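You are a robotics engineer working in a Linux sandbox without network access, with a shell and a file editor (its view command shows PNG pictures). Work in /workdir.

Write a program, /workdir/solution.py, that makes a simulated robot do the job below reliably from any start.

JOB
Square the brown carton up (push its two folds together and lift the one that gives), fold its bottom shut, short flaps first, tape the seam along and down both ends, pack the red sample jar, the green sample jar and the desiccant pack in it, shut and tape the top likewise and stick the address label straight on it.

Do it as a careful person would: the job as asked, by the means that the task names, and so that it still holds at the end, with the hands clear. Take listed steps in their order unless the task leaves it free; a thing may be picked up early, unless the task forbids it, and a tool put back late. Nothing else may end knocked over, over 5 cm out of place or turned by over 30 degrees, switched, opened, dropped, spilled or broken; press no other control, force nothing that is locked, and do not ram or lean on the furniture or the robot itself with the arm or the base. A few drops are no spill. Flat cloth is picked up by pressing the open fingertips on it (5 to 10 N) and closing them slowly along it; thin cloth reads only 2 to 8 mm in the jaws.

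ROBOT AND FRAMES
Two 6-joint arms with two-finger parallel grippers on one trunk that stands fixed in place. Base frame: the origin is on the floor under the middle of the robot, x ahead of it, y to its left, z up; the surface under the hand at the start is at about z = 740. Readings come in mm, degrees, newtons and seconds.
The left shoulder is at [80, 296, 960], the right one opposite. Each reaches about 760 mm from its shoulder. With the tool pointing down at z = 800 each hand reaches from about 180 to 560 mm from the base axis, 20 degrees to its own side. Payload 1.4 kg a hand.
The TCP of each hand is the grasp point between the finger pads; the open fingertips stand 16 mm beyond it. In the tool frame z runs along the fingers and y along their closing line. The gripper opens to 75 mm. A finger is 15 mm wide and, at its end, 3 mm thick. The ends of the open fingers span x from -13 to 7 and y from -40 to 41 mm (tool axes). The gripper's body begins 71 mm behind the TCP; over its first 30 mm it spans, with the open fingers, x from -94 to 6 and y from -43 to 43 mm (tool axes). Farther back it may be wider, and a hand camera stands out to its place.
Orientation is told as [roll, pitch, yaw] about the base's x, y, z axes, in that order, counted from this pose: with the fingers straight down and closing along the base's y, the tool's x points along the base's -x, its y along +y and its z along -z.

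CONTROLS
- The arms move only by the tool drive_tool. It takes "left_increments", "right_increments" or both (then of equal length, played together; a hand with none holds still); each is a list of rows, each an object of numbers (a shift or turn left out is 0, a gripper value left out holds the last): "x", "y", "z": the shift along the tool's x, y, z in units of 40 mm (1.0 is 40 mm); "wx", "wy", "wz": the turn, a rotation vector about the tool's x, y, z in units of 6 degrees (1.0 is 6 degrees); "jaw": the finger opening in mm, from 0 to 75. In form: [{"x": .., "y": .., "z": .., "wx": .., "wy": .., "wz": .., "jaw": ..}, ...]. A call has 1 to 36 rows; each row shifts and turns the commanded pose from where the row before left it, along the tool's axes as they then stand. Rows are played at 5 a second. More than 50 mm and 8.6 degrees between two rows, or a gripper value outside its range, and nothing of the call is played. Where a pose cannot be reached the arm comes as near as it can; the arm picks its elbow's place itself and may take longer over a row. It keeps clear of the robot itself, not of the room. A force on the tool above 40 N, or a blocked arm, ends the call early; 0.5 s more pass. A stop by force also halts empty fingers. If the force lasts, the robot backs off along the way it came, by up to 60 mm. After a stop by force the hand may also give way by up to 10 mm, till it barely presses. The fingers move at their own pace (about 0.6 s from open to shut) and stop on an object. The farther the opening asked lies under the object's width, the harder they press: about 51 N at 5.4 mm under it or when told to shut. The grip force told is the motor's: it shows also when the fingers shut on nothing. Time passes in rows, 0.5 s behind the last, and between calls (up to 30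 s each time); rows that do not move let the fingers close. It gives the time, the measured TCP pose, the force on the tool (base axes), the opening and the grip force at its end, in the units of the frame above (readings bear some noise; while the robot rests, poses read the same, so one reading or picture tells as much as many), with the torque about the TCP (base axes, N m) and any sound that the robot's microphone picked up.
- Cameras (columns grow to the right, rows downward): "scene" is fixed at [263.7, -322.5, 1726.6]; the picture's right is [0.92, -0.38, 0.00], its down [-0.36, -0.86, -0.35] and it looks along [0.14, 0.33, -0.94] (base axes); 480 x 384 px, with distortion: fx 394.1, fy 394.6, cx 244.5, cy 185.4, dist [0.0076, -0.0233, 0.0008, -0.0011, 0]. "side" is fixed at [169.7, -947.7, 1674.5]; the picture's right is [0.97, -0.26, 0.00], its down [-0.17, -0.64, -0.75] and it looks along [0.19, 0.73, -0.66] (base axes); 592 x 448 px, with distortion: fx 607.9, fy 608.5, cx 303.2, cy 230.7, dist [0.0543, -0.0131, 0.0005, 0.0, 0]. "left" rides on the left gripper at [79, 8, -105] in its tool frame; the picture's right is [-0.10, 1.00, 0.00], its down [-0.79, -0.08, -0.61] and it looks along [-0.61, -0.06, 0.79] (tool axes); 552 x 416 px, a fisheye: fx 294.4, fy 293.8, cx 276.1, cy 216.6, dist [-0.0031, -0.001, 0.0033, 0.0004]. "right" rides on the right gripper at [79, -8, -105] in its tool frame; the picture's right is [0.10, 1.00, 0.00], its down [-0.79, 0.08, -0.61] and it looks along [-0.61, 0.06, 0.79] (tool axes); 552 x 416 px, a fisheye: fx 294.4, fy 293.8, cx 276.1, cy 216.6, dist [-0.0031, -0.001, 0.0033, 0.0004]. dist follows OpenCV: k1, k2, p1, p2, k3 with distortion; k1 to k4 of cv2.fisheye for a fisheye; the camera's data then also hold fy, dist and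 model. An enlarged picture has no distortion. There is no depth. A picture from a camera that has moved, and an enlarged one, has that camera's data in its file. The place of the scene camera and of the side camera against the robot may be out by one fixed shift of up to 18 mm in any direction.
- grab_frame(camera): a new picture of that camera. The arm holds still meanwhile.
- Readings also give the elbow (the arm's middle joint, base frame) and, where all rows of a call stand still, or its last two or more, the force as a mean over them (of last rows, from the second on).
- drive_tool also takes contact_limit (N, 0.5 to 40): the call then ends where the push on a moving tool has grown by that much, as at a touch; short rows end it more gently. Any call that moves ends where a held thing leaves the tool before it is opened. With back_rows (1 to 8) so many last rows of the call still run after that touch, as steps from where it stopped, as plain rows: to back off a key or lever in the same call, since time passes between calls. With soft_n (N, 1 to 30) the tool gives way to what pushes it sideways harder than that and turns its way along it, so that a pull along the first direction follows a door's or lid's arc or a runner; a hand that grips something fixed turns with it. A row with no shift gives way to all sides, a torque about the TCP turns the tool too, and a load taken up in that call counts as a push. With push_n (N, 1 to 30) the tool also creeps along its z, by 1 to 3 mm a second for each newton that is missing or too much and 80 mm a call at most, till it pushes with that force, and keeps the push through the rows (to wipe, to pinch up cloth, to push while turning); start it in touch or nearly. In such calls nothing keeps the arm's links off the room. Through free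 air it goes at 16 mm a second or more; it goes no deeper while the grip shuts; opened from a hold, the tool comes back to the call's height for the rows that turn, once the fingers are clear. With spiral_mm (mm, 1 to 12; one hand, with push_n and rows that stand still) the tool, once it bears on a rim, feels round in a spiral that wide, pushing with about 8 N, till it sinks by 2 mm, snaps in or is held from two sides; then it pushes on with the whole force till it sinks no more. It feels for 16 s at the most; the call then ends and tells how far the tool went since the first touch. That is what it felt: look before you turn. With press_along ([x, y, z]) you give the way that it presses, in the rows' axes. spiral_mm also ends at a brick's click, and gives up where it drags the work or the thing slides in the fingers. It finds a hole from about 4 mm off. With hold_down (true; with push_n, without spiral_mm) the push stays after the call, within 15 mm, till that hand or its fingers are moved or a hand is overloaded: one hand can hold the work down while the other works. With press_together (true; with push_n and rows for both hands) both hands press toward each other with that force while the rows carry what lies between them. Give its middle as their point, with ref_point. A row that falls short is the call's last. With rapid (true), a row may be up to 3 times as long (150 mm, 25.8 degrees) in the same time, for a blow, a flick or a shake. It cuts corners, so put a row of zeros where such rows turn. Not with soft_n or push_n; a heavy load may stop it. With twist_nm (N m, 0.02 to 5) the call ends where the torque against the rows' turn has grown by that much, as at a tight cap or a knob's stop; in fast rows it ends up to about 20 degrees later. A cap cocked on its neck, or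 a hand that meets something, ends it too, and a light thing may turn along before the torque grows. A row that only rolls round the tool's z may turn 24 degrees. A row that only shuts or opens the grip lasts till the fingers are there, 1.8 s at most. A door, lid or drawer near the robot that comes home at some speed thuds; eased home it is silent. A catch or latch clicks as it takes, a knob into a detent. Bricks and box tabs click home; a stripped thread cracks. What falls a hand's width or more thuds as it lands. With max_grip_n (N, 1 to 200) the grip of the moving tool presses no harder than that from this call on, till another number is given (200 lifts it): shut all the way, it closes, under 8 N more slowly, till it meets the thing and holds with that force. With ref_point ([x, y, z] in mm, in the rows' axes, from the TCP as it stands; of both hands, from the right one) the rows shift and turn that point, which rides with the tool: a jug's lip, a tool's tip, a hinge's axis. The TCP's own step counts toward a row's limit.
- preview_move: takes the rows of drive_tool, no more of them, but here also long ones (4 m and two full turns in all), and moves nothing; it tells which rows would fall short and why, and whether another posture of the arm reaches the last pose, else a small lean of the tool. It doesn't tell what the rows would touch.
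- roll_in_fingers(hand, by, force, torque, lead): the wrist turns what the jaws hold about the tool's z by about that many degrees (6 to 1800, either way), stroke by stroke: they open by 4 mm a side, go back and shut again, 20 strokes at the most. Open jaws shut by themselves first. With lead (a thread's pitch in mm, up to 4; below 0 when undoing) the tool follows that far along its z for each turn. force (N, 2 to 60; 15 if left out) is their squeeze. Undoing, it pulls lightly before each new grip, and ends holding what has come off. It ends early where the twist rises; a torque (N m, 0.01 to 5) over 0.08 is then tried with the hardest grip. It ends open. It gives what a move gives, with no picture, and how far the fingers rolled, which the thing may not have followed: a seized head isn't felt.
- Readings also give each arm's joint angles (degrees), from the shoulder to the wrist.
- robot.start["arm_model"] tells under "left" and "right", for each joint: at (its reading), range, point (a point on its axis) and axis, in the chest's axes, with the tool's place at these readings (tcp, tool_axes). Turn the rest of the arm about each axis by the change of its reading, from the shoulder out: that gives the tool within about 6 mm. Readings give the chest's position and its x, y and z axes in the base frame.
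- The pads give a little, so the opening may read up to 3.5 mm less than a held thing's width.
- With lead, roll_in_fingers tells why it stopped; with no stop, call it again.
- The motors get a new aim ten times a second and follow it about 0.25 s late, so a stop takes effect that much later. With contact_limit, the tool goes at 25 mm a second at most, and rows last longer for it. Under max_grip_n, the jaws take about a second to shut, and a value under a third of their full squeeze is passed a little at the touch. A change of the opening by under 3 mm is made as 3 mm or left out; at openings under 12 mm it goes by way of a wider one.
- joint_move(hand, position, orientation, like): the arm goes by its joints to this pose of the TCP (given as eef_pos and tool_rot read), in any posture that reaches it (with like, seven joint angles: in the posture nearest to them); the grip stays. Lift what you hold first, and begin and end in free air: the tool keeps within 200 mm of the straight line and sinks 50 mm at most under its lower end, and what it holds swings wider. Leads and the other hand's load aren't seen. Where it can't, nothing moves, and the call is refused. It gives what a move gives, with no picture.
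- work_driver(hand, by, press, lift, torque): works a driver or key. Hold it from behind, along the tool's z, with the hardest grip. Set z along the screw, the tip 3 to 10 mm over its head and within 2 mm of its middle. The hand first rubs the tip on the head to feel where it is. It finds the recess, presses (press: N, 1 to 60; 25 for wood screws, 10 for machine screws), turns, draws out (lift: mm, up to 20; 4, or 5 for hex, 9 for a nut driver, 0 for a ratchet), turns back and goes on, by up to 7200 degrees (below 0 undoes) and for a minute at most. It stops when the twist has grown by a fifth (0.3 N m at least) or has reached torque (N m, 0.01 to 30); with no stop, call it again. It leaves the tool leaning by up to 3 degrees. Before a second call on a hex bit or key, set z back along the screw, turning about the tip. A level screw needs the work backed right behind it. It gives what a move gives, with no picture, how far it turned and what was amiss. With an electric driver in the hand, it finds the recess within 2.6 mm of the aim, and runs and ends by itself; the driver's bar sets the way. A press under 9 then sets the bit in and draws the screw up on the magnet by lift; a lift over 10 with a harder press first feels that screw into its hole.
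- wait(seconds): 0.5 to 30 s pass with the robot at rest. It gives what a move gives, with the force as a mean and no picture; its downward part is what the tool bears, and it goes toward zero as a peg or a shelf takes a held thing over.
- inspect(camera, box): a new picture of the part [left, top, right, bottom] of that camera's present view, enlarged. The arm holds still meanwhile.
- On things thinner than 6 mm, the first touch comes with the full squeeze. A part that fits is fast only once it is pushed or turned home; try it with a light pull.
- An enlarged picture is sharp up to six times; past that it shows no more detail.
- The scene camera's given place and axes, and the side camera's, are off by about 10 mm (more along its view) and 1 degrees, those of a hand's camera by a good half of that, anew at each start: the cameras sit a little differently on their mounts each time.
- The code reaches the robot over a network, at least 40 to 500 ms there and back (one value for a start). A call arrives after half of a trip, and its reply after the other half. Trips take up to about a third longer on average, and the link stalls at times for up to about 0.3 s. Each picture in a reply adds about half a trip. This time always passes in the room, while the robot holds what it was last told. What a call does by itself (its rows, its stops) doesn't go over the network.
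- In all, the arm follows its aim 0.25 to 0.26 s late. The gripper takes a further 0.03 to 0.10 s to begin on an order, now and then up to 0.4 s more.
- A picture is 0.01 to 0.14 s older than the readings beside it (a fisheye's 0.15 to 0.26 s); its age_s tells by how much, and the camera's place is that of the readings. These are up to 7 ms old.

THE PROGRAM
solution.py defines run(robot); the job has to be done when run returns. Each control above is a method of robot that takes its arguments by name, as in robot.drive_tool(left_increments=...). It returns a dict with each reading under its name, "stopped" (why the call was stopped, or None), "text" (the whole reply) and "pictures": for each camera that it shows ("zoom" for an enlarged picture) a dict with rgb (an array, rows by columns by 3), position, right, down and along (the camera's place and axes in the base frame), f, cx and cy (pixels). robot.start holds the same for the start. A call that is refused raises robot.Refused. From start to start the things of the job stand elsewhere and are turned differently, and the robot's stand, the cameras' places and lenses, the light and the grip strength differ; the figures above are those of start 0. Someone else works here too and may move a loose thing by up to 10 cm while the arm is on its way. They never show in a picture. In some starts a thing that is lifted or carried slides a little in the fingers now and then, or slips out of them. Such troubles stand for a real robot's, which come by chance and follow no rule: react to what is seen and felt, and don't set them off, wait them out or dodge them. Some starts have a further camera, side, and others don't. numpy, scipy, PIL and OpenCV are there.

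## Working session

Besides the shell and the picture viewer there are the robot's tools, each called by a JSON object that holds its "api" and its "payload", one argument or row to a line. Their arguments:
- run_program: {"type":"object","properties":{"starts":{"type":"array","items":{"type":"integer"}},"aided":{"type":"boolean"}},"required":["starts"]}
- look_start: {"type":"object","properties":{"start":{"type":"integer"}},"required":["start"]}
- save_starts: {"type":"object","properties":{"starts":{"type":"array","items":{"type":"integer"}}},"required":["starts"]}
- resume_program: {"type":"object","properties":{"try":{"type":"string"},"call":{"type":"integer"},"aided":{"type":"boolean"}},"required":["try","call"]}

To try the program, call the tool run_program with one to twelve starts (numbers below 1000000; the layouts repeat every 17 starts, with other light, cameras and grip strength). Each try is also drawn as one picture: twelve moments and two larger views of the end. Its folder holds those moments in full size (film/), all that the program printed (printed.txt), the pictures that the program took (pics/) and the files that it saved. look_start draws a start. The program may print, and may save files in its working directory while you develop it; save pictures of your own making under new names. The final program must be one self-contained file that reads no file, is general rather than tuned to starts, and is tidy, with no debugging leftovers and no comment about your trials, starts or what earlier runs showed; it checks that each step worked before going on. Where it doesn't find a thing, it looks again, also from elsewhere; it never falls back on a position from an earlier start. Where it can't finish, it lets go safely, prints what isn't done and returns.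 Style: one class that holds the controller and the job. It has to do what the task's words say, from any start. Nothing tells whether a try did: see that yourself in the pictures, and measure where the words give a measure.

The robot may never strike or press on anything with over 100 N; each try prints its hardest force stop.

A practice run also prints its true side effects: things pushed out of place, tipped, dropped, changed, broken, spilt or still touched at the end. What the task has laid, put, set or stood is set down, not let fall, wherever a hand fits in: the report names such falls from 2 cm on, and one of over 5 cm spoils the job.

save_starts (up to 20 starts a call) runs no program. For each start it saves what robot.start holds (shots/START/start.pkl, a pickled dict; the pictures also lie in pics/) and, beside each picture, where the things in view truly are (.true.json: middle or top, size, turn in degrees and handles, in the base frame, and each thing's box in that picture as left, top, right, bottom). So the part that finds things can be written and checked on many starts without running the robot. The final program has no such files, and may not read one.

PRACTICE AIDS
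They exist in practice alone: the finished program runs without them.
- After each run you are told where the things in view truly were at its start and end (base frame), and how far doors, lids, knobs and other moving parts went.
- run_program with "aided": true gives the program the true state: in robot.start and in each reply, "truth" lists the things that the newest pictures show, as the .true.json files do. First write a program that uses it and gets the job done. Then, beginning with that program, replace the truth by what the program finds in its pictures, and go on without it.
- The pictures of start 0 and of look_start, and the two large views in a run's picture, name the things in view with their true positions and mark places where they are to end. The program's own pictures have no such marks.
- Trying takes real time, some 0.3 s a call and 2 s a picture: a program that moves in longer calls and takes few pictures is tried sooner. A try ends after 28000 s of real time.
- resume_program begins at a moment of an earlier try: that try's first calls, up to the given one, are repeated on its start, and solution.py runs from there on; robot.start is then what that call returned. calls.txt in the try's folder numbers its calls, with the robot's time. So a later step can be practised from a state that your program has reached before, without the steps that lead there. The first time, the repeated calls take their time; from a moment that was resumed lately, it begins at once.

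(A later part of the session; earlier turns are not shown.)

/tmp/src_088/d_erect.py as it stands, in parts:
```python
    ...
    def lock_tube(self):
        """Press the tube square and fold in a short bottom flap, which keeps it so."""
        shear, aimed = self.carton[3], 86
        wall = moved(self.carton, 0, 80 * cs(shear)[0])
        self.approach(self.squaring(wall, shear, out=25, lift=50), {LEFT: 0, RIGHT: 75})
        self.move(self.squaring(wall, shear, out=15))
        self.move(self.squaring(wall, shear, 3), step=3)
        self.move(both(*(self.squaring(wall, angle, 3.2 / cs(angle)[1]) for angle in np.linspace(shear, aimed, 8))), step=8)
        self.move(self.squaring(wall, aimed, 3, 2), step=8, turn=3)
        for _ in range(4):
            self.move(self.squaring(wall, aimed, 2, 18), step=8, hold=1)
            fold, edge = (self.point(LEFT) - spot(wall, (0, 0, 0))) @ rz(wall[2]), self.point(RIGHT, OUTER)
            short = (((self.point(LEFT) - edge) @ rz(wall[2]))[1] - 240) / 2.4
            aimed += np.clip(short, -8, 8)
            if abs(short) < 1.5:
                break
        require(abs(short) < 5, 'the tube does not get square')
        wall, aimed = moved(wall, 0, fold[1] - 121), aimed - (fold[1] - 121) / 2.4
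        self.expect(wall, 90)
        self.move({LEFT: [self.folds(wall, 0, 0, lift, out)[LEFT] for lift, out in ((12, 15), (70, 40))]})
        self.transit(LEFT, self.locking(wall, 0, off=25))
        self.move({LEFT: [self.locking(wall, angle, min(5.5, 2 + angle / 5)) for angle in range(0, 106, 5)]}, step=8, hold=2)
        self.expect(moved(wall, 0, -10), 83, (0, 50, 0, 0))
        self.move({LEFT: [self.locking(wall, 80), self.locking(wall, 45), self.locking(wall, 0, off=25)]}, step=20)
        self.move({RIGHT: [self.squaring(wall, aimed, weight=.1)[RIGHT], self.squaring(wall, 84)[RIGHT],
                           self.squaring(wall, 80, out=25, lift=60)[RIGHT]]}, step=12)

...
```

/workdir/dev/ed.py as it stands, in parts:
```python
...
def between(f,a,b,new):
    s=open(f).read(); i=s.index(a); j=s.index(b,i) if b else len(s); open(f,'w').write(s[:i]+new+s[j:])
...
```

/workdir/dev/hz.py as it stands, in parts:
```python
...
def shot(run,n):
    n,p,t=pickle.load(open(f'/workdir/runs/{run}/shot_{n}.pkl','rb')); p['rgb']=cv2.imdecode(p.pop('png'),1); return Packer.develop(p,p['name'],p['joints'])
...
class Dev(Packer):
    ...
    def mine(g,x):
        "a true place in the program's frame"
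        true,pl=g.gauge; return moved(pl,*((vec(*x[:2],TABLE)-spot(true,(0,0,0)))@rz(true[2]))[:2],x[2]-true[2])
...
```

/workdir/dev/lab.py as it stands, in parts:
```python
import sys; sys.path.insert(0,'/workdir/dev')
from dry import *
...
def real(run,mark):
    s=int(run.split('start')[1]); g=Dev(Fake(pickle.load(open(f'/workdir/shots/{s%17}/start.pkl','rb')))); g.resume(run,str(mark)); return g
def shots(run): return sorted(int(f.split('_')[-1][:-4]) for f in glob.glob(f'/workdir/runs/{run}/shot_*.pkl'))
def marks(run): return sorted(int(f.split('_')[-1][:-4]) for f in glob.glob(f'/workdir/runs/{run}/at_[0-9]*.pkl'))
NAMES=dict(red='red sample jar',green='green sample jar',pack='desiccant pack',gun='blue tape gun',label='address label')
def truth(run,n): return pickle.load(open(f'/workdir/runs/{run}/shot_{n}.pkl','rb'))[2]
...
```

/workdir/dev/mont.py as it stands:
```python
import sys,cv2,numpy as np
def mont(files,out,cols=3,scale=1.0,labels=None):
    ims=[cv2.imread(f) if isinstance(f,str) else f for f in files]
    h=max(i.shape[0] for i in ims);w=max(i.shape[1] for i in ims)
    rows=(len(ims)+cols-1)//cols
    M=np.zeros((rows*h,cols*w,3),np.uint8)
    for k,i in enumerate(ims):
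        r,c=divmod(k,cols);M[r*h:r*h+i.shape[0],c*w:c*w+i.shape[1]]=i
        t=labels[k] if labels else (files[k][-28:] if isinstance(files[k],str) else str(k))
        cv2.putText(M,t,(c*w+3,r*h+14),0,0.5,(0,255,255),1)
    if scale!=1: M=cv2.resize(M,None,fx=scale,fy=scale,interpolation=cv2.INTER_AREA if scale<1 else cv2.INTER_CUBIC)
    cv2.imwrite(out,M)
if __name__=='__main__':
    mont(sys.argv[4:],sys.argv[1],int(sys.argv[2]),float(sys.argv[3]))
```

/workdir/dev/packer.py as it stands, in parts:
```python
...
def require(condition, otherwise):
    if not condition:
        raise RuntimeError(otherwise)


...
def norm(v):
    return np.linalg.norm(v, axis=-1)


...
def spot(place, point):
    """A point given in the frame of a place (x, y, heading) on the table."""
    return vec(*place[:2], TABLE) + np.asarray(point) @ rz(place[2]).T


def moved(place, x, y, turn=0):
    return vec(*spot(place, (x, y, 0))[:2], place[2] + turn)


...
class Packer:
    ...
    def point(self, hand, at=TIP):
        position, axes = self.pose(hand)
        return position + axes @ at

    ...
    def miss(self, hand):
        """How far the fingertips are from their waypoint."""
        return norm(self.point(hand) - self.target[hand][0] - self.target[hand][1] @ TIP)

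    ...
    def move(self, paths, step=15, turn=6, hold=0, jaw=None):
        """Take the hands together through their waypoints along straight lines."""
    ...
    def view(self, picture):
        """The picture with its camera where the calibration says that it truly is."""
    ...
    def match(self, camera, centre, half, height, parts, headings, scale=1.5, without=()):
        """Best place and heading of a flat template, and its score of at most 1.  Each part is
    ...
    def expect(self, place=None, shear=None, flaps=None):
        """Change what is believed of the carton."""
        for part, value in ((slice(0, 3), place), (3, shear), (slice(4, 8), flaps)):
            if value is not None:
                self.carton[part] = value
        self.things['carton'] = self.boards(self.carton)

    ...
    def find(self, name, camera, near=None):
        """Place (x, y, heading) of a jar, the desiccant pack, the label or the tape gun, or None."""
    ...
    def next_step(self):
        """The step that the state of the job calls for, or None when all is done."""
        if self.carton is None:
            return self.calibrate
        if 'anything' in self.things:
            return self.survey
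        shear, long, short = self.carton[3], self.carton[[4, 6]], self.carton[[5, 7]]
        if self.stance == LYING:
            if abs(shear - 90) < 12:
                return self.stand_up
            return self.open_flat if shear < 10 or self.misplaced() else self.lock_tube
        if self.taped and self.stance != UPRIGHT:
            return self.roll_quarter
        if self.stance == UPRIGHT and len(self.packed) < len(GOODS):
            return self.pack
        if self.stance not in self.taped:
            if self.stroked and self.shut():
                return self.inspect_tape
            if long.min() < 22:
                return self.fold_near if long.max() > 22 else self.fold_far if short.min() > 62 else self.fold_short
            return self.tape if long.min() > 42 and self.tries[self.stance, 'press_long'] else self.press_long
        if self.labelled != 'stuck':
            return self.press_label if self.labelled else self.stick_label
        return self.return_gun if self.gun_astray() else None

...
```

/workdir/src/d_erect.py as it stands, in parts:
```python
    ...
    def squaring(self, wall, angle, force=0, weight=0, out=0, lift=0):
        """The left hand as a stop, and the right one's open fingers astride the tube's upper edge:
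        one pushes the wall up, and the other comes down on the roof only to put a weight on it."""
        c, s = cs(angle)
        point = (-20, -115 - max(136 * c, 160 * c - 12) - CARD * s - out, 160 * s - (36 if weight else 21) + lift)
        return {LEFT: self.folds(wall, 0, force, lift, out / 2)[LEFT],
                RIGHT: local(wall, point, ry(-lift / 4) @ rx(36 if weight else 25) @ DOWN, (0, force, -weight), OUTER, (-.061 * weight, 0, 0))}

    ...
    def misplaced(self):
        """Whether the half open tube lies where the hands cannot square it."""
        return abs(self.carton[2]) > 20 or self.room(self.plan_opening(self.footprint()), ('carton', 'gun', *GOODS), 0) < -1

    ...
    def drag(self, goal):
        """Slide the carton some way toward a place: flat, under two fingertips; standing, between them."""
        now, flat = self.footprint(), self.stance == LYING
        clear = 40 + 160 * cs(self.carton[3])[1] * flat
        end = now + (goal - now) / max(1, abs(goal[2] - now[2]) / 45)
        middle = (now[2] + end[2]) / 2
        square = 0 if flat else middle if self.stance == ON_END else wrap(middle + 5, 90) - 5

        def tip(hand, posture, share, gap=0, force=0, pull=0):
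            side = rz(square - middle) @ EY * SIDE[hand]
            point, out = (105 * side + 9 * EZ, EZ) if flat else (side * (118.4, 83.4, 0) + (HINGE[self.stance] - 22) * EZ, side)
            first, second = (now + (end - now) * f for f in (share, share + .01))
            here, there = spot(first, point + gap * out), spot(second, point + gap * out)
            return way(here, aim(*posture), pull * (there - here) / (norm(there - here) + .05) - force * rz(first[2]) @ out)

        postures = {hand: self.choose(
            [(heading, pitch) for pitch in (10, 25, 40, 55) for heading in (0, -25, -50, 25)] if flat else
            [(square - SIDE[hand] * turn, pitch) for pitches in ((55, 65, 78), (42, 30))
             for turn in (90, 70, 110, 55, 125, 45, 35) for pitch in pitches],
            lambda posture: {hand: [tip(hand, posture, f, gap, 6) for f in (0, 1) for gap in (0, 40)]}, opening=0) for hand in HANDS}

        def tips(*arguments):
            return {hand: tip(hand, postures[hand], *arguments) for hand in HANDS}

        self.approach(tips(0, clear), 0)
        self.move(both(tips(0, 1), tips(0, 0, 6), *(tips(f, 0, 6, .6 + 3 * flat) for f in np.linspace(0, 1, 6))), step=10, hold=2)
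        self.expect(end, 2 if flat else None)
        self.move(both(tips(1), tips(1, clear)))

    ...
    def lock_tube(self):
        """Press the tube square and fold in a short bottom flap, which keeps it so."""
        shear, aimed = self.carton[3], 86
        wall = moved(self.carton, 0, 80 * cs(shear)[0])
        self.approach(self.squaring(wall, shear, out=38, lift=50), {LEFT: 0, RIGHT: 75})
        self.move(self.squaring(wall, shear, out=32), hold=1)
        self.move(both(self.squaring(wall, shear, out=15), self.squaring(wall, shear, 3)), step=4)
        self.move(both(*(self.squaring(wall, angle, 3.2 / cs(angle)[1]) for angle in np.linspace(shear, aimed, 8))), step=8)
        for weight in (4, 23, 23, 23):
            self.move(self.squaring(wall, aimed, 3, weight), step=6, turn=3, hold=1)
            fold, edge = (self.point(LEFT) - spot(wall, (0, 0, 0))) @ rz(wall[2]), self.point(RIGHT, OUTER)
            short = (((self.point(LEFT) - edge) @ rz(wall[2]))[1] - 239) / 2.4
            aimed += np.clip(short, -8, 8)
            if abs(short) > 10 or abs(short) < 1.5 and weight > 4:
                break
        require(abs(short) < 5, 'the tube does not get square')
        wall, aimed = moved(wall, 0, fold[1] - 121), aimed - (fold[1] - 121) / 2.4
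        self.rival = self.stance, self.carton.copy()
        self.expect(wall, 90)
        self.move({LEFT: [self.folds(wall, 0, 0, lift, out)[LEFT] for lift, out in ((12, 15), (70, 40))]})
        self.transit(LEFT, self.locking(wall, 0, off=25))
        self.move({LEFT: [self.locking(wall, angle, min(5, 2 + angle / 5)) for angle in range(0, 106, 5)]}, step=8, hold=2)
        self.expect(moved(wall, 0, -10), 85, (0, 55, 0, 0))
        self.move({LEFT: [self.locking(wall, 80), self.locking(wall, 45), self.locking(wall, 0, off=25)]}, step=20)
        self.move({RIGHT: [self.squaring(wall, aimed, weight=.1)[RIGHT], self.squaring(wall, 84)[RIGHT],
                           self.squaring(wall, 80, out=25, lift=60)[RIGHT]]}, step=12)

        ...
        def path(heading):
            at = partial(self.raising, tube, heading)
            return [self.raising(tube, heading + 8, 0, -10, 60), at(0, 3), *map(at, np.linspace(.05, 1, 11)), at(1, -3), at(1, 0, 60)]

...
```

```bash
cd /workdir && for s in 41 40 45 35 43 47 42; do echo == $s; grep -A22 -m1 -- "-> lock_tube" runs/096_start$s/log.txt | grep "1189\|1191\|1203\|seen\|TROU" | cut -c1-130 | sed 's/lock_tube://; s/ w=.*//' | head -12; done
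```

```text
== 41
#135 1189 l tip=[420.8 -32.9 742.7] e=[-5.3  0.5 -1.1] er=[ 0.4  1.1 -0.4] F=[-2.1  4.9  4. ]
#135 1189 r tip=[ 426.7 -237.1  901.7] e=[2.2 7.6 6.9] er=[ 2.2 -0.2  0.4] F=[ 2.6 -2.6  2.1]
#136 1191 l tip=[420.8 -33.  742.7] e=[-5.3  0.4 -1.1] er=[ 0.3  1.1 -0.4] F=[-1.7  5.   4.7]
#136 1191 r tip=[ 426.  -245.5  885.5] e=[ 1.5  3.7 -0. ] er=[-1.1 -0.2  0.3] F=[ 0.3 -0.4  3.6]
#137 1191 l tip=[420.8 -33.  742.7] e=[-5.3  0.4 -1.1] er=[ 0.3  1.1 -0.4] F=[-0.8  2.6  3.1]
#137 1191 r tip=[ 425.5 -245.9  887.3] e=[ 1.  -1.   1.5] er=[-0.5 -0.   0.3] F=[ 0.  -3.  23.7]
#138 1191 l tip=[421.4 -33.5 743.2] e=[-4.6  0.  -0.6] er=[ 0.3  1.  -0.4] F=[-0.8  3.   4.1]
#138 1191 r tip=[ 425.8 -244.5  887.8] e=[ 1.2 -3.9  1.9] er=[-0.5 -0.3  0.3] F=[ 0.9 -4.  24.7]
#141 1203 l tip=[413.7 -95.  781.4] e=[ 1.1 10.6 -0.4] er=[ 1.8 -0.2  1.2] F=[-5.5  3.8  1.4]
#148 seen [ 456 -155   -4   86    2   55   -2    2] | lbf=44 rw=85 [ 455.5 -155.2  -94.2] z=824 tilt=1
#160 seen [ 438 -229   90   99    6   43   -4    3] | fbf=-4 lbf=44 rw=83 [ 437.9 -226.4  -90.2] z=871 tilt=90
#171 seen [ 445 -228   89   92    2   82   -1   85] | lbf=92 rbf=94 rw=88 [ 445.4 -227.3  -91.2] z=871 tilt=90
== 40
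#108 1189 l tip=[424.8  26.3 742.9] e=[-6.6 -1.2 -0.9] er=[ 0.1  1.6 -0.4] F=[-3.   3.7  4.8]
#108 1189 r tip=[ 435.9 -178.   898.9] e=[-2.3  5.7  4.2] er=[2.4 0.4 0.2] F=[-0.1 -2.6  0.3]
#109 1191 l tip=[425.2  26.1 743.2] e=[-6.3 -1.3 -0.6] er=[ 0.1  1.5 -0.5] F=[-3.   3.2  4.2]
#109 1191 r tip=[ 438.  -186.9  883.6] e=[-0.4  1.4 -1.8] er=[-1.5 -0.4  0.7] F=[-0.7 -0.5  2.9]
#110 1191 l tip=[425.2  26.1 743.2] e=[-6.3 -1.3 -0.6] er=[ 0.1  1.5 -0.5] F=[-2.4  4.2  4. ]
#110 1191 r tip=[ 438.4 -186.4  885. ] e=[ 0.  -3.4 -0.8] er=[-0.9 -0.5  0.6] F=[ 1.6 -2.5 23.3]
#111 1191 l tip=[425.2  26.1 743.2] e=[-6.3 -1.3 -0.6] er=[ 0.1  1.5 -0.5] F=[-2.2  3.   4.4]
#111 1191 r tip=[ 438.5 -185.2  885.5] e=[ 0.4 -6.7 -0.4] er=[-0.9 -0.5  0.6] F=[ 0.5 -4.8 24. ]
#114 1203 l tip=[417.6 -25.7 775.2] e=[-3.3 20.  -6.2] er=[4.5 0.7 1.6] F=[-7.4  3.4  1.6]
#121 seen [464 -94  -3  85  -1  55   0   1] | lbf=40 rw=84 [462.4 -91.2 -92.9] z=824 tilt=1
#133 seen [ 443 -211   91  101    1   40   -7    0] | fbf=-5 lbf=40 rw=81 [ 441.1 -209.3  -89.9] z=871 tilt=90
#144 seen [ 458 -214   93   93    0   82   -4   85] | lbf=88 rbf=92 rw=88 [ 455.1 -212.7  -87.9] z=871 tilt=90
== 45
#104 1189 l tip=[431.    2.9 742.5] e=[-6.5  0.3 -1.3] er=[ 0.2  1.2 -0.5] F=[-2.9  3.5  4. ]
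#104 1189 r tip=[ 431.2 -203.1  899.9] e=[-3.2  5.5  5.1] er=[2.7 0.6 0.1] F=[ 0.  -2.8  0.6]
#105 1191 l tip=[431.5   3.5 742.6] e=[-5.9  0.9 -1.2] er=[ 0.2  1.2 -0.4] F=[-1.9  2.9  3.6]
#105 1191 r tip=[ 432.9 -211.6  884.8] e=[-1.6  1.6 -0.7] er=[-1.  -0.3  0.4] F=[-1.6 -0.6  3.6]
#106 1191 l tip=[431.    2.8 742.6] e=[-6.5  0.3 -1.2] er=[ 0.2  1.2 -0.5] F=[-2.1  3.4  3.3]
#106 1191 r tip=[ 433.6 -210.2  886.2] e=[-1.  -3.7  0.2] er=[-0.6 -0.5  0.2] F=[ 1.8 -3.  24.1]
#107 1191 l tip=[431.7   2.4 743.1] e=[-5.8 -0.1 -0.7] er=[ 0.2  1.1 -0.5] F=[-1.3  2.8  4.1]
#107 1191 r tip=[ 433.3 -209.   886. ] e=[-1.4 -6.9  0.1] er=[-0.6 -0.5  0.2] F=[ 1.3 -4.8 23.6]
#110 1203 l tip=[428.  -53.5 781.6] e=[ 4.4 15.9 -0.2] er=[ 2.7 -0.2  2. ] F=[-6.2  7.2  2.6]
#117 seen [ 466 -121   -5   86    1   55   -2    1] | lbf=46 rw=85 [ 465.7 -121.6  -95.7] z=824 tilt=1
#129 seen [ 443 -167   91   97    0   48   -1    1] | lbf=46 rw=84 [ 440.5 -167.2  -88.7] z=871 tilt=90
#140 seen [ 448 -168   91   93   -2   85   -1  105] | lbf=94 rbf=96 rw=88 [ 445.5 -169.2  -89.7] z=871 tilt=90
== 35
#122 1189 l tip=[433.3   8.4 744. ] e=[-4.7  3.   0.1] er=[-0.1  0.8 -0.2] F=[-2.4  4.4  6.2]
#122 1189 r tip=[ 433.9 -200.9  898.8] e=[-0.2  4.9  4.1] er=[2.4 0.2 0.3] F=[ 5.  -3.7  1.2]
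#123 1191 l tip=[433.5   8.6 744. ] e=[-4.5  3.1  0.2] er=[ 0.   0.8 -0.2] F=[-2.7  4.9  5.4]
#123 1191 r tip=[ 433.7 -209.6  883.2] e=[-0.4  0.7 -2.3] er=[-1.5 -0.   0.3] F=[-0.3 -0.2  2.6]
#124 1191 l tip=[433.1   8.8 743.2] e=[-4.8  3.3 -0.7] er=[ 0.1  0.9 -0.2] F=[-3.   4.5  5.6]
#124 1191 r tip=[ 433.3 -206.8  885.8] e=[-1.  -6.5 -0.1] er=[-1.  -0.   0.5] F=[ 2.8 -3.9 23.1]
#125 1191 l tip=[433.1   8.8 743.2] e=[-4.8  3.3 -0.7] er=[ 0.1  0.9 -0.2] F=[-2.7  4.9  4.9]
#125 1191 r tip=[ 433.  -205.1  885.8] e=[ -1.4 -11.9   0.1] er=[-1.1 -0.2  0.3] F=[ 0.5 -6.4 24.3]
#126 1191 l tip=[433.8   8.4 743.7] e=[-4.2  2.9 -0.2] er=[ 0.   0.8 -0.2] F=[-4.1  5.9  5.3]
#126 1191 r tip=[ 432.9 -203.5  885.9] e=[ -1.7 -15.8   0.8] er=[-1.2 -0.4  0.2] F=[ 1.3 -7.8 24.4]
#129 1203 l tip=[413.6 -28.5 766.2] e=[ -9.9  34.  -14.8] er=[7.4 1.8 2.3] F=[-10.3   6.7   2.1]
#136 seen [ 470 -104   -5   81   -2   55   -5    1] | lbf=36 rw=80 [ 467.2 -102.3  -95.8] z=825 tilt=1
== 43
#128 1189 l tip=[417.6 -28.5 742.1] e=[-6.2 -0.1 -1.7] er=[ 0.   1.2 -0.6] F=[-1.5  3.3  5.4]
#128 1189 r tip=[ 423.3 -235.1  900.6] e=[1.2 4.5 5.8] er=[ 2.1 -0.3  0.4] F=[ 3.2 -3.3  2.2]
#129 1191 l tip=[417.  -28.5 742. ] e=[-6.7 -0.1 -1.8] er=[ 0.   1.3 -0.7] F=[-3.7  3.7  4.7]
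#129 1191 r tip=[ 421.5 -243.5  883.4] e=[-0.4  0.7 -2. ] er=[-1.6 -0.3  0.6] F=[-2.4 -0.9  1.1]
#130 1191 l tip=[417.6 -28.5 742.1] e=[-6.2 -0.2 -1.7] er=[ 0.1  1.2 -0.7] F=[-1.1  3.4  2.9]
#130 1191 r tip=[ 421.7 -242.9  885.1] e=[-0.3 -5.5 -0.8] er=[-1.1 -0.3  0.6] F=[-0.4 -4.3 22.5]
#131 1191 l tip=[417.6 -28.5 742.1] e=[-6.2 -0.2 -1.7] er=[ 0.1  1.2 -0.7] F=[-1.2  3.3  4.7]
#131 1191 r tip=[ 421.3 -240.9  885.3] e=[-0.8 -9.6 -0.5] er=[-1.2 -0.5  0.5] F=[ 0.8 -6.5 24.1]
#132 1191 l tip=[417.6 -28.5 742.1] e=[-6.2 -0.2 -1.7] er=[ 0.1  1.2 -0.7] F=[-2.3  3.9  3.8]
#132 1191 r tip=[ 421.3 -239.2  885.2] e=[ -0.9 -11.9  -0.5] er=[-1.3 -0.6  0.4] F=[ 0.8 -7.8 24.7]
#135 1203 l tip=[407.3 -52.7 762.2] e=[ -2.9  46.2 -18.7] er=[9.7 1.5 3.7] F=[-8.5  8.4  2.1]
#142 seen [ 453 -143   -6   79    0   55   -1    3] | lbf=32 rw=79 [ 453.9 -141.8  -95.9] z=824 tilt=2
== 47
#126 1189 l tip=[425.1 -48.  743.1] e=[-8.3 -0.6 -0.7] er=[ 0.2  1.4 -0.9] F=[-0.5  2.6  4. ]
#126 1189 r tip=[ 431.2 -255.7  901. ] e=[1.5 2.9 6.3] er=[ 2.2 -0.1 -0. ] F=[ 4.4 -4.3  2.8]
#127 1191 l tip=[424.8 -47.8 742.3] e=[-8.6 -0.5 -1.5] er=[ 0.2  1.4 -0.9] F=[-2.   3.   3.7]
#127 1191 r tip=[ 431.1 -259.8  885.3] e=[ 1.4  3.1 -0.3] er=[-0.8 -0.4  0.5] F=[-2.2 -0.7  1.7]
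#128 1191 l tip=[424.8 -47.8 742.3] e=[-8.6 -0.5 -1.5] er=[ 0.2  1.4 -0.9] F=[-0.5  2.7  2.9]
#128 1191 r tip=[ 431.8 -259.   885.7] e=[ 2.   0.4 -0.1] er=[-0.4 -0.5  0.4] F=[-0.6 -0.9 22.6]
#131 1203 l tip=[420.5 -69.1 776. ] e=[ 0.9 48.6 -5.6] er=[ 9.5 -0.9  5.9] F=[-9.2 11.7  2.8]
#138 seen [ 462 -177   -6   80    1   55   -2    3] | lbf=28 rw=78 [ 461.7 -175.2  -96.3] z=824 tilt=1
#150 seen [ 434 -159   95  106    0   29   -6    1] | fbf=-6 lbf=27 rw=74 [ 431.8 -157.5  -85.3] z=871 tilt=90
#161 seen [ 413 -204   94  130   -2   27  -14    2] | fbf=-17 ftf=-6 lbf=27 rw=50 [ 413.5 -202.9  -86.3] z=871 tilt=90
#172 seen [ 437 -174   89  142   -4   20  -12    3] | fbf=-15 lbf=19 rw=37 [ 440.2 -175.1  -90.3] z=871 tilt=90
#183 seen [ 429 -186  125  140   -3   20  -12    4] | fbf=-17 ftf=-6 lbf=22 rw=38 [ 433.1 -183.5  -54.3] z=871 tilt=90
== 42
#105 1189 l tip=[430.6  -2.7 744.5] e=[-4.2 -0.1  0.7] er=[ 0.2  0.9 -0.3] F=[-2.8  5.3  6.1]
#105 1189 r tip=[ 424.5 -208.1  899.8] e=[-0.5  5.4  5.1] er=[2.7 0.3 0.2] F=[ 0.8 -2.8  1.3]
#106 1191 l tip=[431.2  -2.1 744.6] e=[-3.6  0.5  0.7] er=[ 0.2  0.9 -0.2] F=[-2.7  4.8  4.9]
#106 1191 r tip=[ 425.3 -215.6  884.9] e=[ 0.4  2.5 -0.6] er=[-1.3 -0.3  0.4] F=[-1.  -1.3  2.3]
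#107 1191 l tip=[431.2  -2.1 744.6] e=[-3.6  0.5  0.7] er=[ 0.2  0.9 -0.2] F=[-1.   3.1  3. ]
#107 1191 r tip=[ 424.7 -214.2  887.1] e=[-0.4 -1.5  1.2] er=[-0.9 -0.2  0.4] F=[-1.4 -4.  22.9]
#108 1191 l tip=[431.2  -2.1 744.6] e=[-3.6  0.5  0.7] er=[ 0.2  0.9 -0.2] F=[-2.2  4.1  5.5]
#108 1191 r tip=[ 424.6 -213.7  887.1] e=[-0.7 -4.9  1.2] er=[-0.8 -0.1  0.5] F=[ 0.9 -3.6 23.6]
#111 1203 l tip=[416.1 -22.7 764.9] e=[ -2.5  49.  -16. ] er=[9.6 1.3 5.1] F=[-8.3  9.2  2.1]
#118 seen [ 464 -125  -10   76   -1   55   -5    2] | lbf=27 rw=76 [ 462.3 -121.6 -100.4] z=824 tilt=2
```

```bash
cd /workdir && cat > /tmp/c.py <<'E'
import re,glob,sys
import numpy as np
for f in sorted(glob.glob('/workdir/runs/'+sys.argv[1]+'_start*/log.txt')):
    L=open(f).read().split('\n'); i=0
    for i,l in enumerate(L):
        if '-> lock_tube' not in l: continue
        blk=[]
        for m in L[i+1:]:
            blk.append(m)
            if ' seen ' in m or 'TROUBLE' in m: break
        D={}
        for m in blk:
            k=re.match(r'#(\d+) lock_tube:(\d+) ([lr]) tip=\[(.*?)\] e=\[(.*?)\]',m)
            if k: D.setdefault(int(k[1]),{})[k[3]]=[np.array(k[j].split(),float) for j in(4,5)]
        two=[d for d in D.values() if len(d)==2]; one=[d['l'] for d in D.values() if list(d)==['l']]
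        print(f.split('/')[-2],L[i-1].split('|')[0].split('seen')[-1],'span',*[f"{d['l'][0][1]-d['r'][0][1]:.0f}/{d['r'][0][2]:.0f}" for d in two[2:]],'miss',[round(np.linalg.norm(o[1])) for o in one[1:2]],blk[-1].split('|')[-1][:50])
E
python3 /tmp/c.py '09[2-6]'
```

```text
092_start10  [ 432 -197    2   39    6    2    1    6]  span 214/925 211/926 332/819 miss [] #109 TROUBLE the tube does not get square lock_tub
092_start10  [ 432 -186    2   27    3    1    2    4]  span 216/910 218/906 225/880 miss [] #129 TROUBLE stopped in row 4 (right hand): the fo
092_start10  [ 407 -120   -7   39    9    0    0    6]  span 258/892 263/885 miss [] #148 TROUBLE the tube does not get square lock_tub
092_start10  [420 -85 -11  39   9  -1  -1   6]  span miss [] #165 TROUBLE stopped in row 6 (left hand): the for
092_start10  [421 -78 -11  39   9   0   0   6]  span miss [] #177 TROUBLE stopped in row 10 (left hand): the fo
092_start10  [421 -78 -11  39   8   0  -1   6]  span miss [] #187 TROUBLE stopped in row 10 (left hand): the fo
092_start11  [ 448 -180    0   39    2    1    2    6]  span 203/900 211/883 210/884 miss [8]  lbf=50 rw=87 [ 457.4 -126.8  -92.8] z=824 tilt=0
092_start12  [ 434 -176    0   37    5    1    2    3]  span 206/928 219/883 216/885 215/885 213/886 miss [59]  lbf=28 rw=78 [ 441.5 -110.5  -98.1] z=824 tilt=1
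092_start12  [ 441 -111   -8   77   -1   55    1    2]  span 206/902 212/884 211/886 210/885 miss [18]  lbf=50 rw=86 [ 449.3  -94.4 -102.1] z=824 tilt=0
092_start13  [ 453 -234    0   34    4    2    1    5]  span 204/904 209/885 208/885 miss [11]  lbf=56 rw=87 [ 455.  -176.7  -89.1] z=824 tilt=0
092_start14  [ 454 -134    0   36   -1    0    5    3]  span 201/902 209/886 207/887 miss [10]  lbf=57 rw=87 [456.5 -77.6 -89.6] z=824 tilt=0
092_start15  [ 456 -184   -6   38    6    1    1    3]  span 199/899 204/884 205/886 208/886 miss [11]  lbf=57 rw=87 [ 462.5 -133.7  -94.9] z=824 tilt=0
092_start16  [ 453 -184   -1   39    3    0    2    5]  span 205/902 211/884 209/885 miss [10]  lbf=54 rw=87 [ 456.4 -126.8  -90.9] z=824 tilt=0
092_start2  [ 453 -181    2   38    5    1    1    3]  span 206/900 210/887 210/890 miss [8]  lbf=55 rw=86 [ 453.6 -120.1  -87.7] z=824 tilt=0
092_start6  [ 449 -153   -1   37    1    0    2    1]  span 204/902 209/886 209/888 miss [11]  lbf=57 rw=87 [448.7 -94.1 -89.8] z=824 tilt=0
093_start17  [ 451 -198   -1   37    2    2    1    4]  span 201/902 208/882 208/881 miss [9]  lbf=56 rw=87 [ 454.7 -143.9  -89.3] z=824 tilt=0
093_start18  [ 454 -181    1   34    2    2    1    2]  span 213/910 215/891 209/888 miss [8]  lbf=50 rw=86 [ 463.1 -120.3  -91.8] z=824 tilt=0
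093_start19  [ 481 -216  -11   39    6    0   -1    5]  span 224/908 227/904 234/884 232/885 230/882 miss [] #122 TROUBLE the tube does not get square lock_tub
093_start19  [ 483 -148  -18   39    5    0   -1    4]  span 198/906 204/887 202/889 201/890 miss [] #146 TROUBLE the left hand cannot reach [441.  91.
093_start20  [ 433 -251   -7   41    8    2    0    7]  span 204/901 208/886 207/886 miss [13]  lbf=57 rw=87 [ 443.8 -195.4  -95.5] z=824 tilt=0?
093_start21  [ 448 -175   -2   37    4    1    1    4]  span 202/901 208/884 208/885 miss [11]  lbf=56 rw=87 [ 451.3 -118.2  -91.2] z=824 tilt=0
093_start22  [ 456 -177   -1   38    7    1    0    6]  span 204/903 211/884 210/886 miss [9]  lbf=56 rw=87 [ 459.5 -120.2  -89.8] z=824 tilt=0
093_start24  [ 445 -213   -1   38    6    0    2    5]  span 203/901 207/886 206/888 miss [10]  lbf=55 rw=87 [ 447.9 -158.4  -89.2] z=824 tilt=0
093_start27  [ 431 -199    0   37    4    3    1    5]  span 206/902 212/882 211/882 miss [9]  lbf=52 rw=87 [ 436.1 -143.7  -92.5] z=824 tilt=0
093_start29  [ 438 -184    1   34    3    1    1    3]  span 204/903 211/884 210/884 miss [7]  lbf=54 rw=87 [ 440.7 -125.9  -89.3] z=824 tilt=0
095_start19  [ 480 -216  -11   39    6    0    0    5]  span 200/901 207/886 206/888 miss [15]  lbf=59 rw=87 [ 492.1 -159.7 -100.5] z=824 tilt=0
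096_start34  [ 452 -206    0   33    6    2    0    8]  span 204/898 216/882 214/882 213/882 211/882 miss [54]  lbf=25 rw=73 [ 462.5 -130.8  -93.4] z=824 tilt=2
096_start35  [ 455 -175   -1   39    4    1    1    3]  span 209/899 218/883 216/886 214/886 212/886 miss [38]  lbf=36 rw=80 [ 467.2 -102.3  -95.8] z=825 tilt=1
096_start40  [ 457 -155    2   36    5    1    2    3]  span 204/899 213/884 212/885 211/886 miss [21]  lbf=40 rw=84 [462.4 -91.2 -92.9] z=824 tilt=1
096_start41  [ 445 -216    0   36    6    1    0    8]  span 204/902 212/886 213/887 211/888 miss [11]  lbf=44 rw=85 [ 455.5 -155.2  -94.2] z=824 tilt=1
096_start42  [ 446 -187   -3   35    5    1    1    4]  span 205/900 214/885 212/887 212/887 miss [52]  lbf=27 rw=76 [ 462.3 -121.6 -100.4] z=824 tilt=2
096_start42  [ 464 -125  -10   76   -1   55   -5    2]  span 202/901 212/885 211/888 209/887 miss [55]  lbf=23 rw=72 [ 478.1 -102.  -104.4] z=822 tilt=2
096_start43  [ 442 -215   -1   31    8    2    1    6]  span 207/901 215/883 214/885 212/885 211/885 miss [50]  lbf=32 rw=79 [ 453.9 -141.8  -95.9] z=824 tilt=2
096_start45  [ 455 -179   -1   37    5    1    1    3]  span 206/900 215/885 213/886 211/886 miss [16]  lbf=46 rw=85 [ 465.7 -121.6  -95.7] z=824 tilt=1
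096_start47  [ 450 -228   -1   38    7    0    3    4]  span 208/901 212/885 211/886 miss [49]  lbf=28 rw=78 [ 461.7 -175.2  -96.3] z=824 tilt=1
```

```bash
cd /workdir && python3 - <<'E'
import sys; sys.path.insert(0,'/workdir/dev'); from ed import *
between(D,"        for weight in (4, 23, 23, 23):","        wall, aimed = moved(wall, 0, fold[1] - 121)",'''        for _ in range(4):
            self.move(self.squaring(wall, aimed, 3, 3), step=6, turn=3, hold=1)
            fold, edge = (np.r_[self.point(hand, at) - spot(wall, (0, 0, 0))] @ rz(wall[2])
                          for hand, at in ((LEFT, TIP), (RIGHT, OUTER)))
            short = (fold[1] - edge[1] - 236.5) / 2.4
            if not 1 < abs(short) < 10:
                break
            aimed += np.clip(short, -5, 5)
        require(abs(short) < 2.5, 'the tube does not get square')
        self.move(self.squaring(wall, aimed, 3, 23), step=6, turn=3, hold=1)
''')
sub(D,"shear, aimed = self.carton[3], 86","shear, aimed = self.carton[3], 88")
sub(D,"""        self.expect(moved(wall, 0, -10), 85, (0, 55, 0, 0))
""","""        self.expect(moved(wall, 0, -10), 85, (0, 55 if self.miss(LEFT) < 25 else 20, 0, 0))
""")
sub(D,"for f in (0, 1) for gap in (0, 40)]}","for f in (0, 1) for gap in (0, clear)]}")
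sub(H,"""            if abs(shear - 90) < 12:
                return self.stand_up
            return self.open_flat if shear < 10 or self.misplaced() else self.lock_tube""","""            if abs(shear - 90) < 8 and short[0] > 35:
                return self.stand_up
            return self.open_flat if shear < 10 or shear < 62 and self.misplaced() else self.lock_tube""")
E
sed -n '/def lock_tube/,/def open_flat/p' src/d_erect.py; grep -v "lock_tube:" runs/096_start35/log.txt | sed -n 1,16p | cut -c1-200;  sed -n 1,22p runs/096_start36/log.txt | cut -c1-200; grep -B8 -A4 -m1 TROUBLE runs/096_start45/log.txt | cut -c1-200
```

```text
    def lock_tube(self):
        """Press the tube square and fold in a short bottom flap, which keeps it so."""
        shear, aimed = self.carton[3], 88
        wall = moved(self.carton, 0, 80 * cs(shear)[0])
        self.approach(self.squaring(wall, shear, out=38, lift=50), {LEFT: 0, RIGHT: 75})
        self.move(self.squaring(wall, shear, out=32), hold=1)
        self.move(both(self.squaring(wall, shear, out=15), self.squaring(wall, shear, 3)), step=4)
        self.move(both(*(self.squaring(wall, angle, 3.2 / cs(angle)[1]) for angle in np.linspace(shear, aimed, 8))), step=8)
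        for _ in range(4):
            self.move(self.squaring(wall, aimed, 3, 3), step=6, turn=3, hold=1)
            fold, edge = (np.r_[self.point(hand, at) - spot(wall, (0, 0, 0))] @ rz(wall[2])
                          for hand, at in ((LEFT, TIP), (RIGHT, OUTER)))
            short = (fold[1] - edge[1] - 236.5) / 2.4
            if not 1 < abs(short) < 10:
                break
            aimed += np.clip(short, -5, 5)
        require(abs(short) < 2.5, 'the tube does not get square')
        self.move(self.squaring(wall, aimed, 3, 23), step=6, turn=3, hold=1)
        wall, aimed = moved(wall, 0, fold[1] - 121), aimed - (fold[1] - 121) / 2.4
        self.rival = self.stance, self.carton.copy()
        self.expect(wall, 90)
        self.move({LEFT: [self.folds(wall, 0, 0, lift, out)[LEFT] for lift, out in ((12, 15), (70, 40))]})
        self.transit(LEFT, self.locking(wall, 0, off=25))
        self.move({LEFT: [self.locking(wall, angle, min(5, 2 + angle / 5)) for angle in range(0, 106, 5)]}, step=8, hold=2)
        self.expect(moved(wall, 0, -10), 85, (0, 55 if self.miss(LEFT) < 25 else 20, 0, 0))
        self.move({LEFT: [self.locking(wall, 80), self.locking(wall, 45), self.locking(wall, 0, off=25)]}, step=20)
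        self.move({RIGHT: [self.squaring(wall, aimed, weight=.1)[RIGHT], self.squaring(wall, 84)[RIGHT],
                           self.squaring(wall, 80, out=25, lift=60)[RIGHT]]}, step=12)

    def open_flat(self):
#0 t=0 -> calibrate
gauge [2.5 6.4 0.2]
#38 t=79 -> survey
#45 seen [ 522 -193    1    1    2    2    0    0] | [ 521.  -192.6  -88.8] z=746 tilt=0?
#45 t=92 -> open_flat
#52 TROUBLE the red is not in the fingers open_flat:1214 make_room:1106 put_aside:1690 carry:1635 require:51
#53 snap [ 521.  -192.6  -88.8] z=746 tilt=0?
#53  l tip=[327.8 -81.4 761.1] e=[-0.7 -1.7  5.1] er=[-0.5  0.1 -0.2] F=[-0.8  1.4  0.5] w=0.0
#53  r tip=[ 270.6 -240.4 1212.8] e=[ 2.1 -0.8  0.2] er=[-0.3  0.1 -0.3] F=[1.3 1.  0.2] w=75.0
#63 seen [ 522 -193    1    1    2    2   -1    0] | [ 521.  -192.6  -88.8] z=746 tilt=0?
#63 t=136 -> open_flat
#99 seen [ 456 -199    0    1    2    2   -1    0] | [ 489.5 -194.8  -90.8] z=746 tilt=0?
#99 t=235 -> open_flat
#115 seen [ 455 -175   -1   39    4    1    1    3] | [ 453.  -173.9  -91.8] z=794 tilt=0?
#115 t=279 -> lock_tube
#136 seen [ 470 -104   -5   81   -2   55   -5    1] | lbf=36 rw=80 [ 467.2 -102.3  -95.8] z=825 tilt=1
#0 t=0 -> calibrate
gauge [7.5 3.5 0.6]
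#38 t=75 -> survey
#45 seen [ 531 -284   17    1    1    0    0    0] | 
#45 t=86 -> open_flat
#54 TROUBLE the pack is not in the fingers open_flat:1214 make_room:1106 put_aside:1690 carry:1635 require:51
#55 snap 
#55  l tip=[565.   18.4 753.5] e=[ 3.6 -0.6  7.5] er=[-0.2 -1.1  0.1] F=[-1.9  2.5  1.2] w=0.0
#55  r tip=[ 269.4 -242.7 1214.9] e=[-0.1 -1.7  1.2] er=[-0.8 -0.1 -0.7] F=[1.1 0.9 0.8] w=74.7
#65 seen [ 531 -284   18    1    1   -1    0    0] | 
#65 t=120 -> open_flat
#67 TROUBLE no posture fits open_flat:1214 make_room:1106 put_aside:1681 draw_out:1664 touch:1653 choose:545 require:51
#68 snap 
#68  l tip=[465.8  78.3 948.3] e=[-4.6  3.3  4. ] er=[-0.2  0.2 -0.3] F=[-4.6  1.9 -0.8] w=75.1
#68  r tip=[ 269.4 -242.1 1214. ] e=[ 0.  -1.3  0.3] er=[-0.2 -0.  -0.1] F=[-1.  -0.8  0.5] w=74.7
#76 seen [ 531 -284   18    1    0   -1    0    0] | 
#76 t=134 -> open_flat
#78 TROUBLE no posture fits open_flat:1214 make_room:1106 put_aside:1681 draw_out:1664 touch:1653 choose:545 require:51
#79 snap 
#79  l tip=[479.6  67.2 958.5] e=[-1.6 -0.5  3.5] er=[-0.5 -0.  -0.5] F=[ 1.5 -1.   1.8] w=75.1
#79  r tip=[ 269.4 -242.  1214. ] e=[0. 0. 0.] er=[0. 0. 0.] F=[-0.3 -1.2  0.4] w=74.7
#87 seen [ 531 -284   18    1    0   -1    0    0] | 
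#275 probe roll_quarter:1575 bbf=90 fbf=90 ftf=4 lbf=90 rbf=90 [ 560.9 -161.   154.3] z=845 tilt=99?
#275  l tip=[535.8 -50.9 892.4] e=[ -3.1   1.  -13.2] er=[ 0.5  1.4 -0.7] F=[12.8  4.6 -4.4] w=0.0
#275  r tip=[ 442.3 -186.4  914.4] e=[ 5.5 -3.3  8.6] er=[-1.2 -3.4 -0.9] F=[-6.6 -5.9  3.2] w=58.8
#277 probe roll_quarter:1575 bbf=90 fbf=90 ftf=4 lbf=90 rbf=90 [ 553.9 -165.1  144.3] z=778 tilt=90?
#277  l tip=[530.3 -49.7 862.4] e=[ 0.6 -0.5  9.5] er=[-0.6 -1.4 -0.8] F=[3.8 5.7 0.7] w=0.0
#277  r tip=[ 429.1 -183.3  855.3] e=[ 1.8 -3.1  2.1] er=[-1.  -0.9 -1.3] F=[-4.2 -5.9  0.3] w=58.8
#283 seen [ 476 -116  -37   88    3    2    2    2] | rw=88 [ 474.6 -115.5  143.3] z=792 tilt=90?
#283 t=714 -> pack
#285 TROUBLE no posture fits pack:1704 put_aside:1681 draw_out:1664 touch:1653 choose:545 require:51
#286 snap bbf=90 fbf=90 rbf=90 rw=88 [ 474.6 -115.5  143.3] z=792 tilt=90?
#286  l tip=[447.8 149.5 910.2] e=[-0.3 -0.4  1.1] er=[-0.6 -0.7 -0.4] F=[-4.2  2.1 -1.6] w=74.9
#286  r tip=[ 260.1 -232.1 1196.8] e=[-1.4  2.1 -0.8] er=[-0.1 -0.2  0.7] F=[-0.2  0.3 -1.1] w=58.8
#294 seen [ 477 -116  -37   88    3    2    3    2] | rw=88 [ 474.6 -115.5  143.3] z=792 tilt=90?
```

```bash
cd /workdir && ls runs/096_start35/pics | sed -n 18,34p; ls runs/096_start36/pics | sed -n 18,36p; cat > /tmp/d.py <<'E'
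import sys; sys.path.insert(0,"/workdir/dev")
from lab import *
for run,m,name in (('096_start35','trouble52','red'),('096_start36','trouble54','pack'),('096_start45','trouble285','red')):
    g=real(run,m); print(run,{k:v.round() for k,v in g.place.items()},'edge',g.near_edge)
    for n in shots(run):
        if abs(n-int(m[7:]))<14:
            t=truth(run,n).get(NAMES[name]); c=hz.shot(run,n); print('  ',n,c['name'],t and (g.mine((*t['centre'][:2],t['yaw'])).round(),t['centre'][2],t['n']), g.find(name,g.view(c),g.place[name]))
E
python3 /tmp/d.py
```

```text
017_left.png
020_left.json
020_left.png
022_left.json
022_left.png
025_left.json
025_left.png
028_left.json
028_left.png
031_right.json
031_right.png
033_right.json
033_right.png
036_right.json
036_right.png
039_right.json
039_right.png
016_left.png
019_left.json
019_left.png
021_left.json
021_left.png
023_left.json
023_left.png
026_left.json
026_left.png
029_right.json
029_right.png
031_right.json
031_right.png
034_right.json
034_right.png
036_right.json
036_right.png
039_right.json
039_right.png
096_start35 {'label': array([572., 138.,  12.]), 'red': array([327., -80.,   0.]), 'green': array([396., 218.,   0.]), 'pack': array([396., 106.,   0.]), 'gun': array([ 457., -560.,  -13.])} edge 278.0
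   39 scene (array([325., -78., 158.]), 760.0, 39) [326. -82.   0.]
   41 right (array([325., -78., 158.]), 760.0, 41) None
   43 scene (array([325., -78., 158.]), 760.0, 43) [327.  -80.5   0. ]
   44 left (array([325., -78., 158.]), 760.0, 44) [325.5 -84.    0. ]
   45 right (array([325., -78., 158.]), 760.0, 45) [326.5 -80.5   0. ]
   47 right (array([325., -78., 158.]), 760.0, 47) [327.  -79.5   0. ]
   50 left (array([325., -78., 158.]), 760.0, 50) [325.5 -79.    0. ]
   61 scene (array([353., -24., 152.]), 760.0, 61) [354.5 -25.    0. ]
   62 left (array([353., -24., 152.]), 760.0, 62) None
   63 right (array([353., -24., 152.]), 760.0, 63) [355.5 -26.    0. ]
   65 right (array([353., -24., 152.]), 760.0, 65) [353.5 -24.5   0. ]
096_start36 {'label': array([702.,  68., -31.]), 'red': array([570., 142.,   0.]), 'green': array([454.,  74.,   0.]), 'pack': array([569.,  10., 131.]), 'gun': array([ 510., -608.,   25.])} edge 378.0
   41 right (array([568.,  12., 130.]), 752.0, 41) None
   43 scene (array([568.,  12., 130.]), 752.0, 43) [566.   11.5 129.6]
   44 left (array([568.,  12., 130.]), 752.0, 44) [572.    7.  130.8]
   45 right (array([568.,  12., 130.]), 752.0, 45) [570.5  13.  128.4]
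   47 right (array([568.,  12., 130.]), 752.0, 47) None
   50 left (array([568.,  12., 130.]), 752.0, 50) [569.   10.  130.8]
   52 left (array([568.,  12., 130.]), 752.0, 52) [569.   13.  129.6]
   63 scene (array([616.,  -5., 142.]), 752.0, 63) [612.5  -5.  141.6]
   64 left (array([616.,  -5., 142.]), 752.0, 64) [615.5  -9.5 138. ]
   65 right (array([616.,  -5., 142.]), 752.0, 65) [611.  -5. 138.]
   67 left (array([616.,  -5., 142.]), 752.0, 67) [617.   -8.  140.4]
096_start45 {'label': array([614., 142.,   0.]), 'red': array([564., 126.,   0.]), 'green': array([ 354., -440.,    0.]), 'pack': array([516., 258., 138.]), 'gun': array([ 460., -603.,   35.])} edge 314.0
   281 scene (array([ 557.,  127., -110.]), 760.0, 281) [560. 126.   0.]
   282 left (array([ 557.,  127., -110.]), 760.0, 282) [559.5 130.    0. ]
   283 right (array([ 557.,  127., -110.]), 760.0, 283) None
   285 left (array([ 557.,  127., -110.]), 760.0, 285) [561.5 127.5   0. ]
   292 scene (array([ 557.,  127., -110.]), 760.0, 292) [557.5 126.5   0. ]
   293 left (array([ 557.,  127., -110.]), 760.0, 293) [562. 126.   0.]
   294 right (array([ 557.,  127., -110.]), 760.0, 294) None
   296 right (array([ 557.,  127., -110.]), 760.0, 296) None
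```

```bash
cd /workdir && cat > /tmp/d.py <<'E'
import sys; sys.path.insert(0,"/workdir/dev")
from lab import *
run='096_start45'; last=None
for m in marks(run):
    g=real(run,m); s={k:tuple(v.round()) for k,v in g.place.items()}
    t=g.robot.truth.get(NAMES['red']); s['T']=tuple(g.mine((*t['centre'][:2],t['yaw'])).round())
    if s!=last: print(m,{k:[int(x) for x in v] for k,v in s.items()})
    last=s
E
python3 /tmp/d.py; python3 dev/mont.py /tmp/m.png 2 1 runs/096_start45/pics/285_left.png runs/096_start36/pics/067_left.png runs/096_start45/pics/281_zoom.png runs/096_start36/pics/063_zoom.png 2>&1 | tail -1; ls runs/096_start45/pics | grep "28[0-9]"
```

```text
45 {'label': [614, 142, 0], 'red': [358, 51, 0], 'green': [362, 136, 0], 'pack': [516, 258, 138], 'gun': [439, -564, 10], 'T': [355, 53, -166]}
81 {'label': [614, 142, 0], 'red': [474, 140, 0], 'green': [354, -440, 0], 'pack': [516, 258, 138], 'gun': [439, -564, 10], 'T': [474, 135, -106]}
97 {'label': [614, 142, 0], 'red': [474, 140, 0], 'green': [354, -440, 0], 'pack': [516, 258, 138], 'gun': [439, -564, 10], 'T': [557, 127, -110]}
243 {'label': [614, 142, 0], 'red': [474, 140, 0], 'green': [354, -440, 0], 'pack': [516, 258, 138], 'gun': [460, -603, 35], 'T': [557, 127, -110]}
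294 {'label': [614, 142, 0], 'red': [564, 126, 0], 'green': [354, -440, 0], 'pack': [516, 258, 138], 'gun': [460, -603, 35], 'T': [557, 127, -110]}
328 {'label': [614, 142, 0], 'red': [562, 126, 0], 'green': [354, -440, 0], 'pack': [516, 258, 138], 'gun': [460, -603, 35], 'T': [557, 127, -110]}
339 {'label': [614, 142, 0], 'red': [560, 127, 0], 'green': [354, -440, 0], 'pack': [516, 258, 138], 'gun': [460, -603, 35], 'T': [557, 127, -110]}
350 {'label': [614, 142, 0], 'red': [562, 127, 0], 'green': [354, -440, 0], 'pack': [516, 258, 138], 'gun': [460, -603, 35], 'T': [557, 127, -110]}
361 {'label': [614, 142, 0], 'red': [566, 124, 0], 'green': [354, -440, 0], 'pack': [516, 258, 138], 'gun': [460, -603, 35], 'T': [557, 127, -110]}
AttributeError: 'NoneType' object has no attribute 'shape'
286_zoom.json
286_zoom.png
287_left.json
287_left.png
288_right.json
288_right.png
```

```bash
cd /workdir && ls runs/096_start45/pics | grep png | sed -n '/^0[789]/p;/^29/p' | tr '\n' ' '; ls runs/096_start36/pics | grep png | sed -n '/^0[56]/p' | tr '\n' ' '; sed -n 80,100p runs/096_start45/calls.txt | cut -c1-150
```

```text
078_left.png 082_right.png 096_left.png 097_right.png 290_right.png 292_zoom.png 293_left.png 294_right.png 297_left.png 298_right.png 051_right.png 054_zoom.png 055_left.png 056_right.png 059_right.png 063_left.png 065_left.png 069_zoom.png 80 198.5 s grab_frame
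81 199.2 s grab_frame
82 203.3 s drive_tool
83 207.2 s drive_tool
84 207.7 s grab_frame
85 208.3 s grab_frame
86 211.5 s drive_tool
87 215.2 s drive_tool
88 217.2 s drive_tool
89 220.8 s drive_tool
90 223.5 s drive_tool
91 228.6 s drive_tool
92 234.2 s drive_tool
93 237.8 s drive_tool
94 241.2 s drive_tool
95 241.7 s inspect
96 242.3 s grab_frame
97 242.9 s grab_frame
98 246.9 s drive_tool
99 250.4 s drive_tool
100 250.8 s grab_frame
```

```bash
cd /workdir && cat > /tmp/show.py <<'E'
import sys; sys.path.insert(0,"/workdir/dev")
from lab import *
cols=int(sys.argv[1]); ims=[]
for a in sys.argv[2:]:
    run,ns=a.split(':')
    for n in ns.split(','):
        im=cv2.resize(hz.shot(run,int(n))['rgb'][...,::-1],(552,416),interpolation=cv2.INTER_AREA); cv2.putText(im,f'{run} {n}',(5,18),0,.6,(0,255,255),2); ims.append(im)
while len(ims)%cols: ims.append(ims[0]*0)
cv2.imwrite('/tmp/m.png',np.vstack([np.hstack(ims[i:i+cols]) for i in range(0,len(ims),cols)]))
E
cp /tmp/show.py dev/shw.py; python3 dev/shw.py 3 096_start45:79,84,95,281,285 096_start36:63
```

```text
(no output)
```

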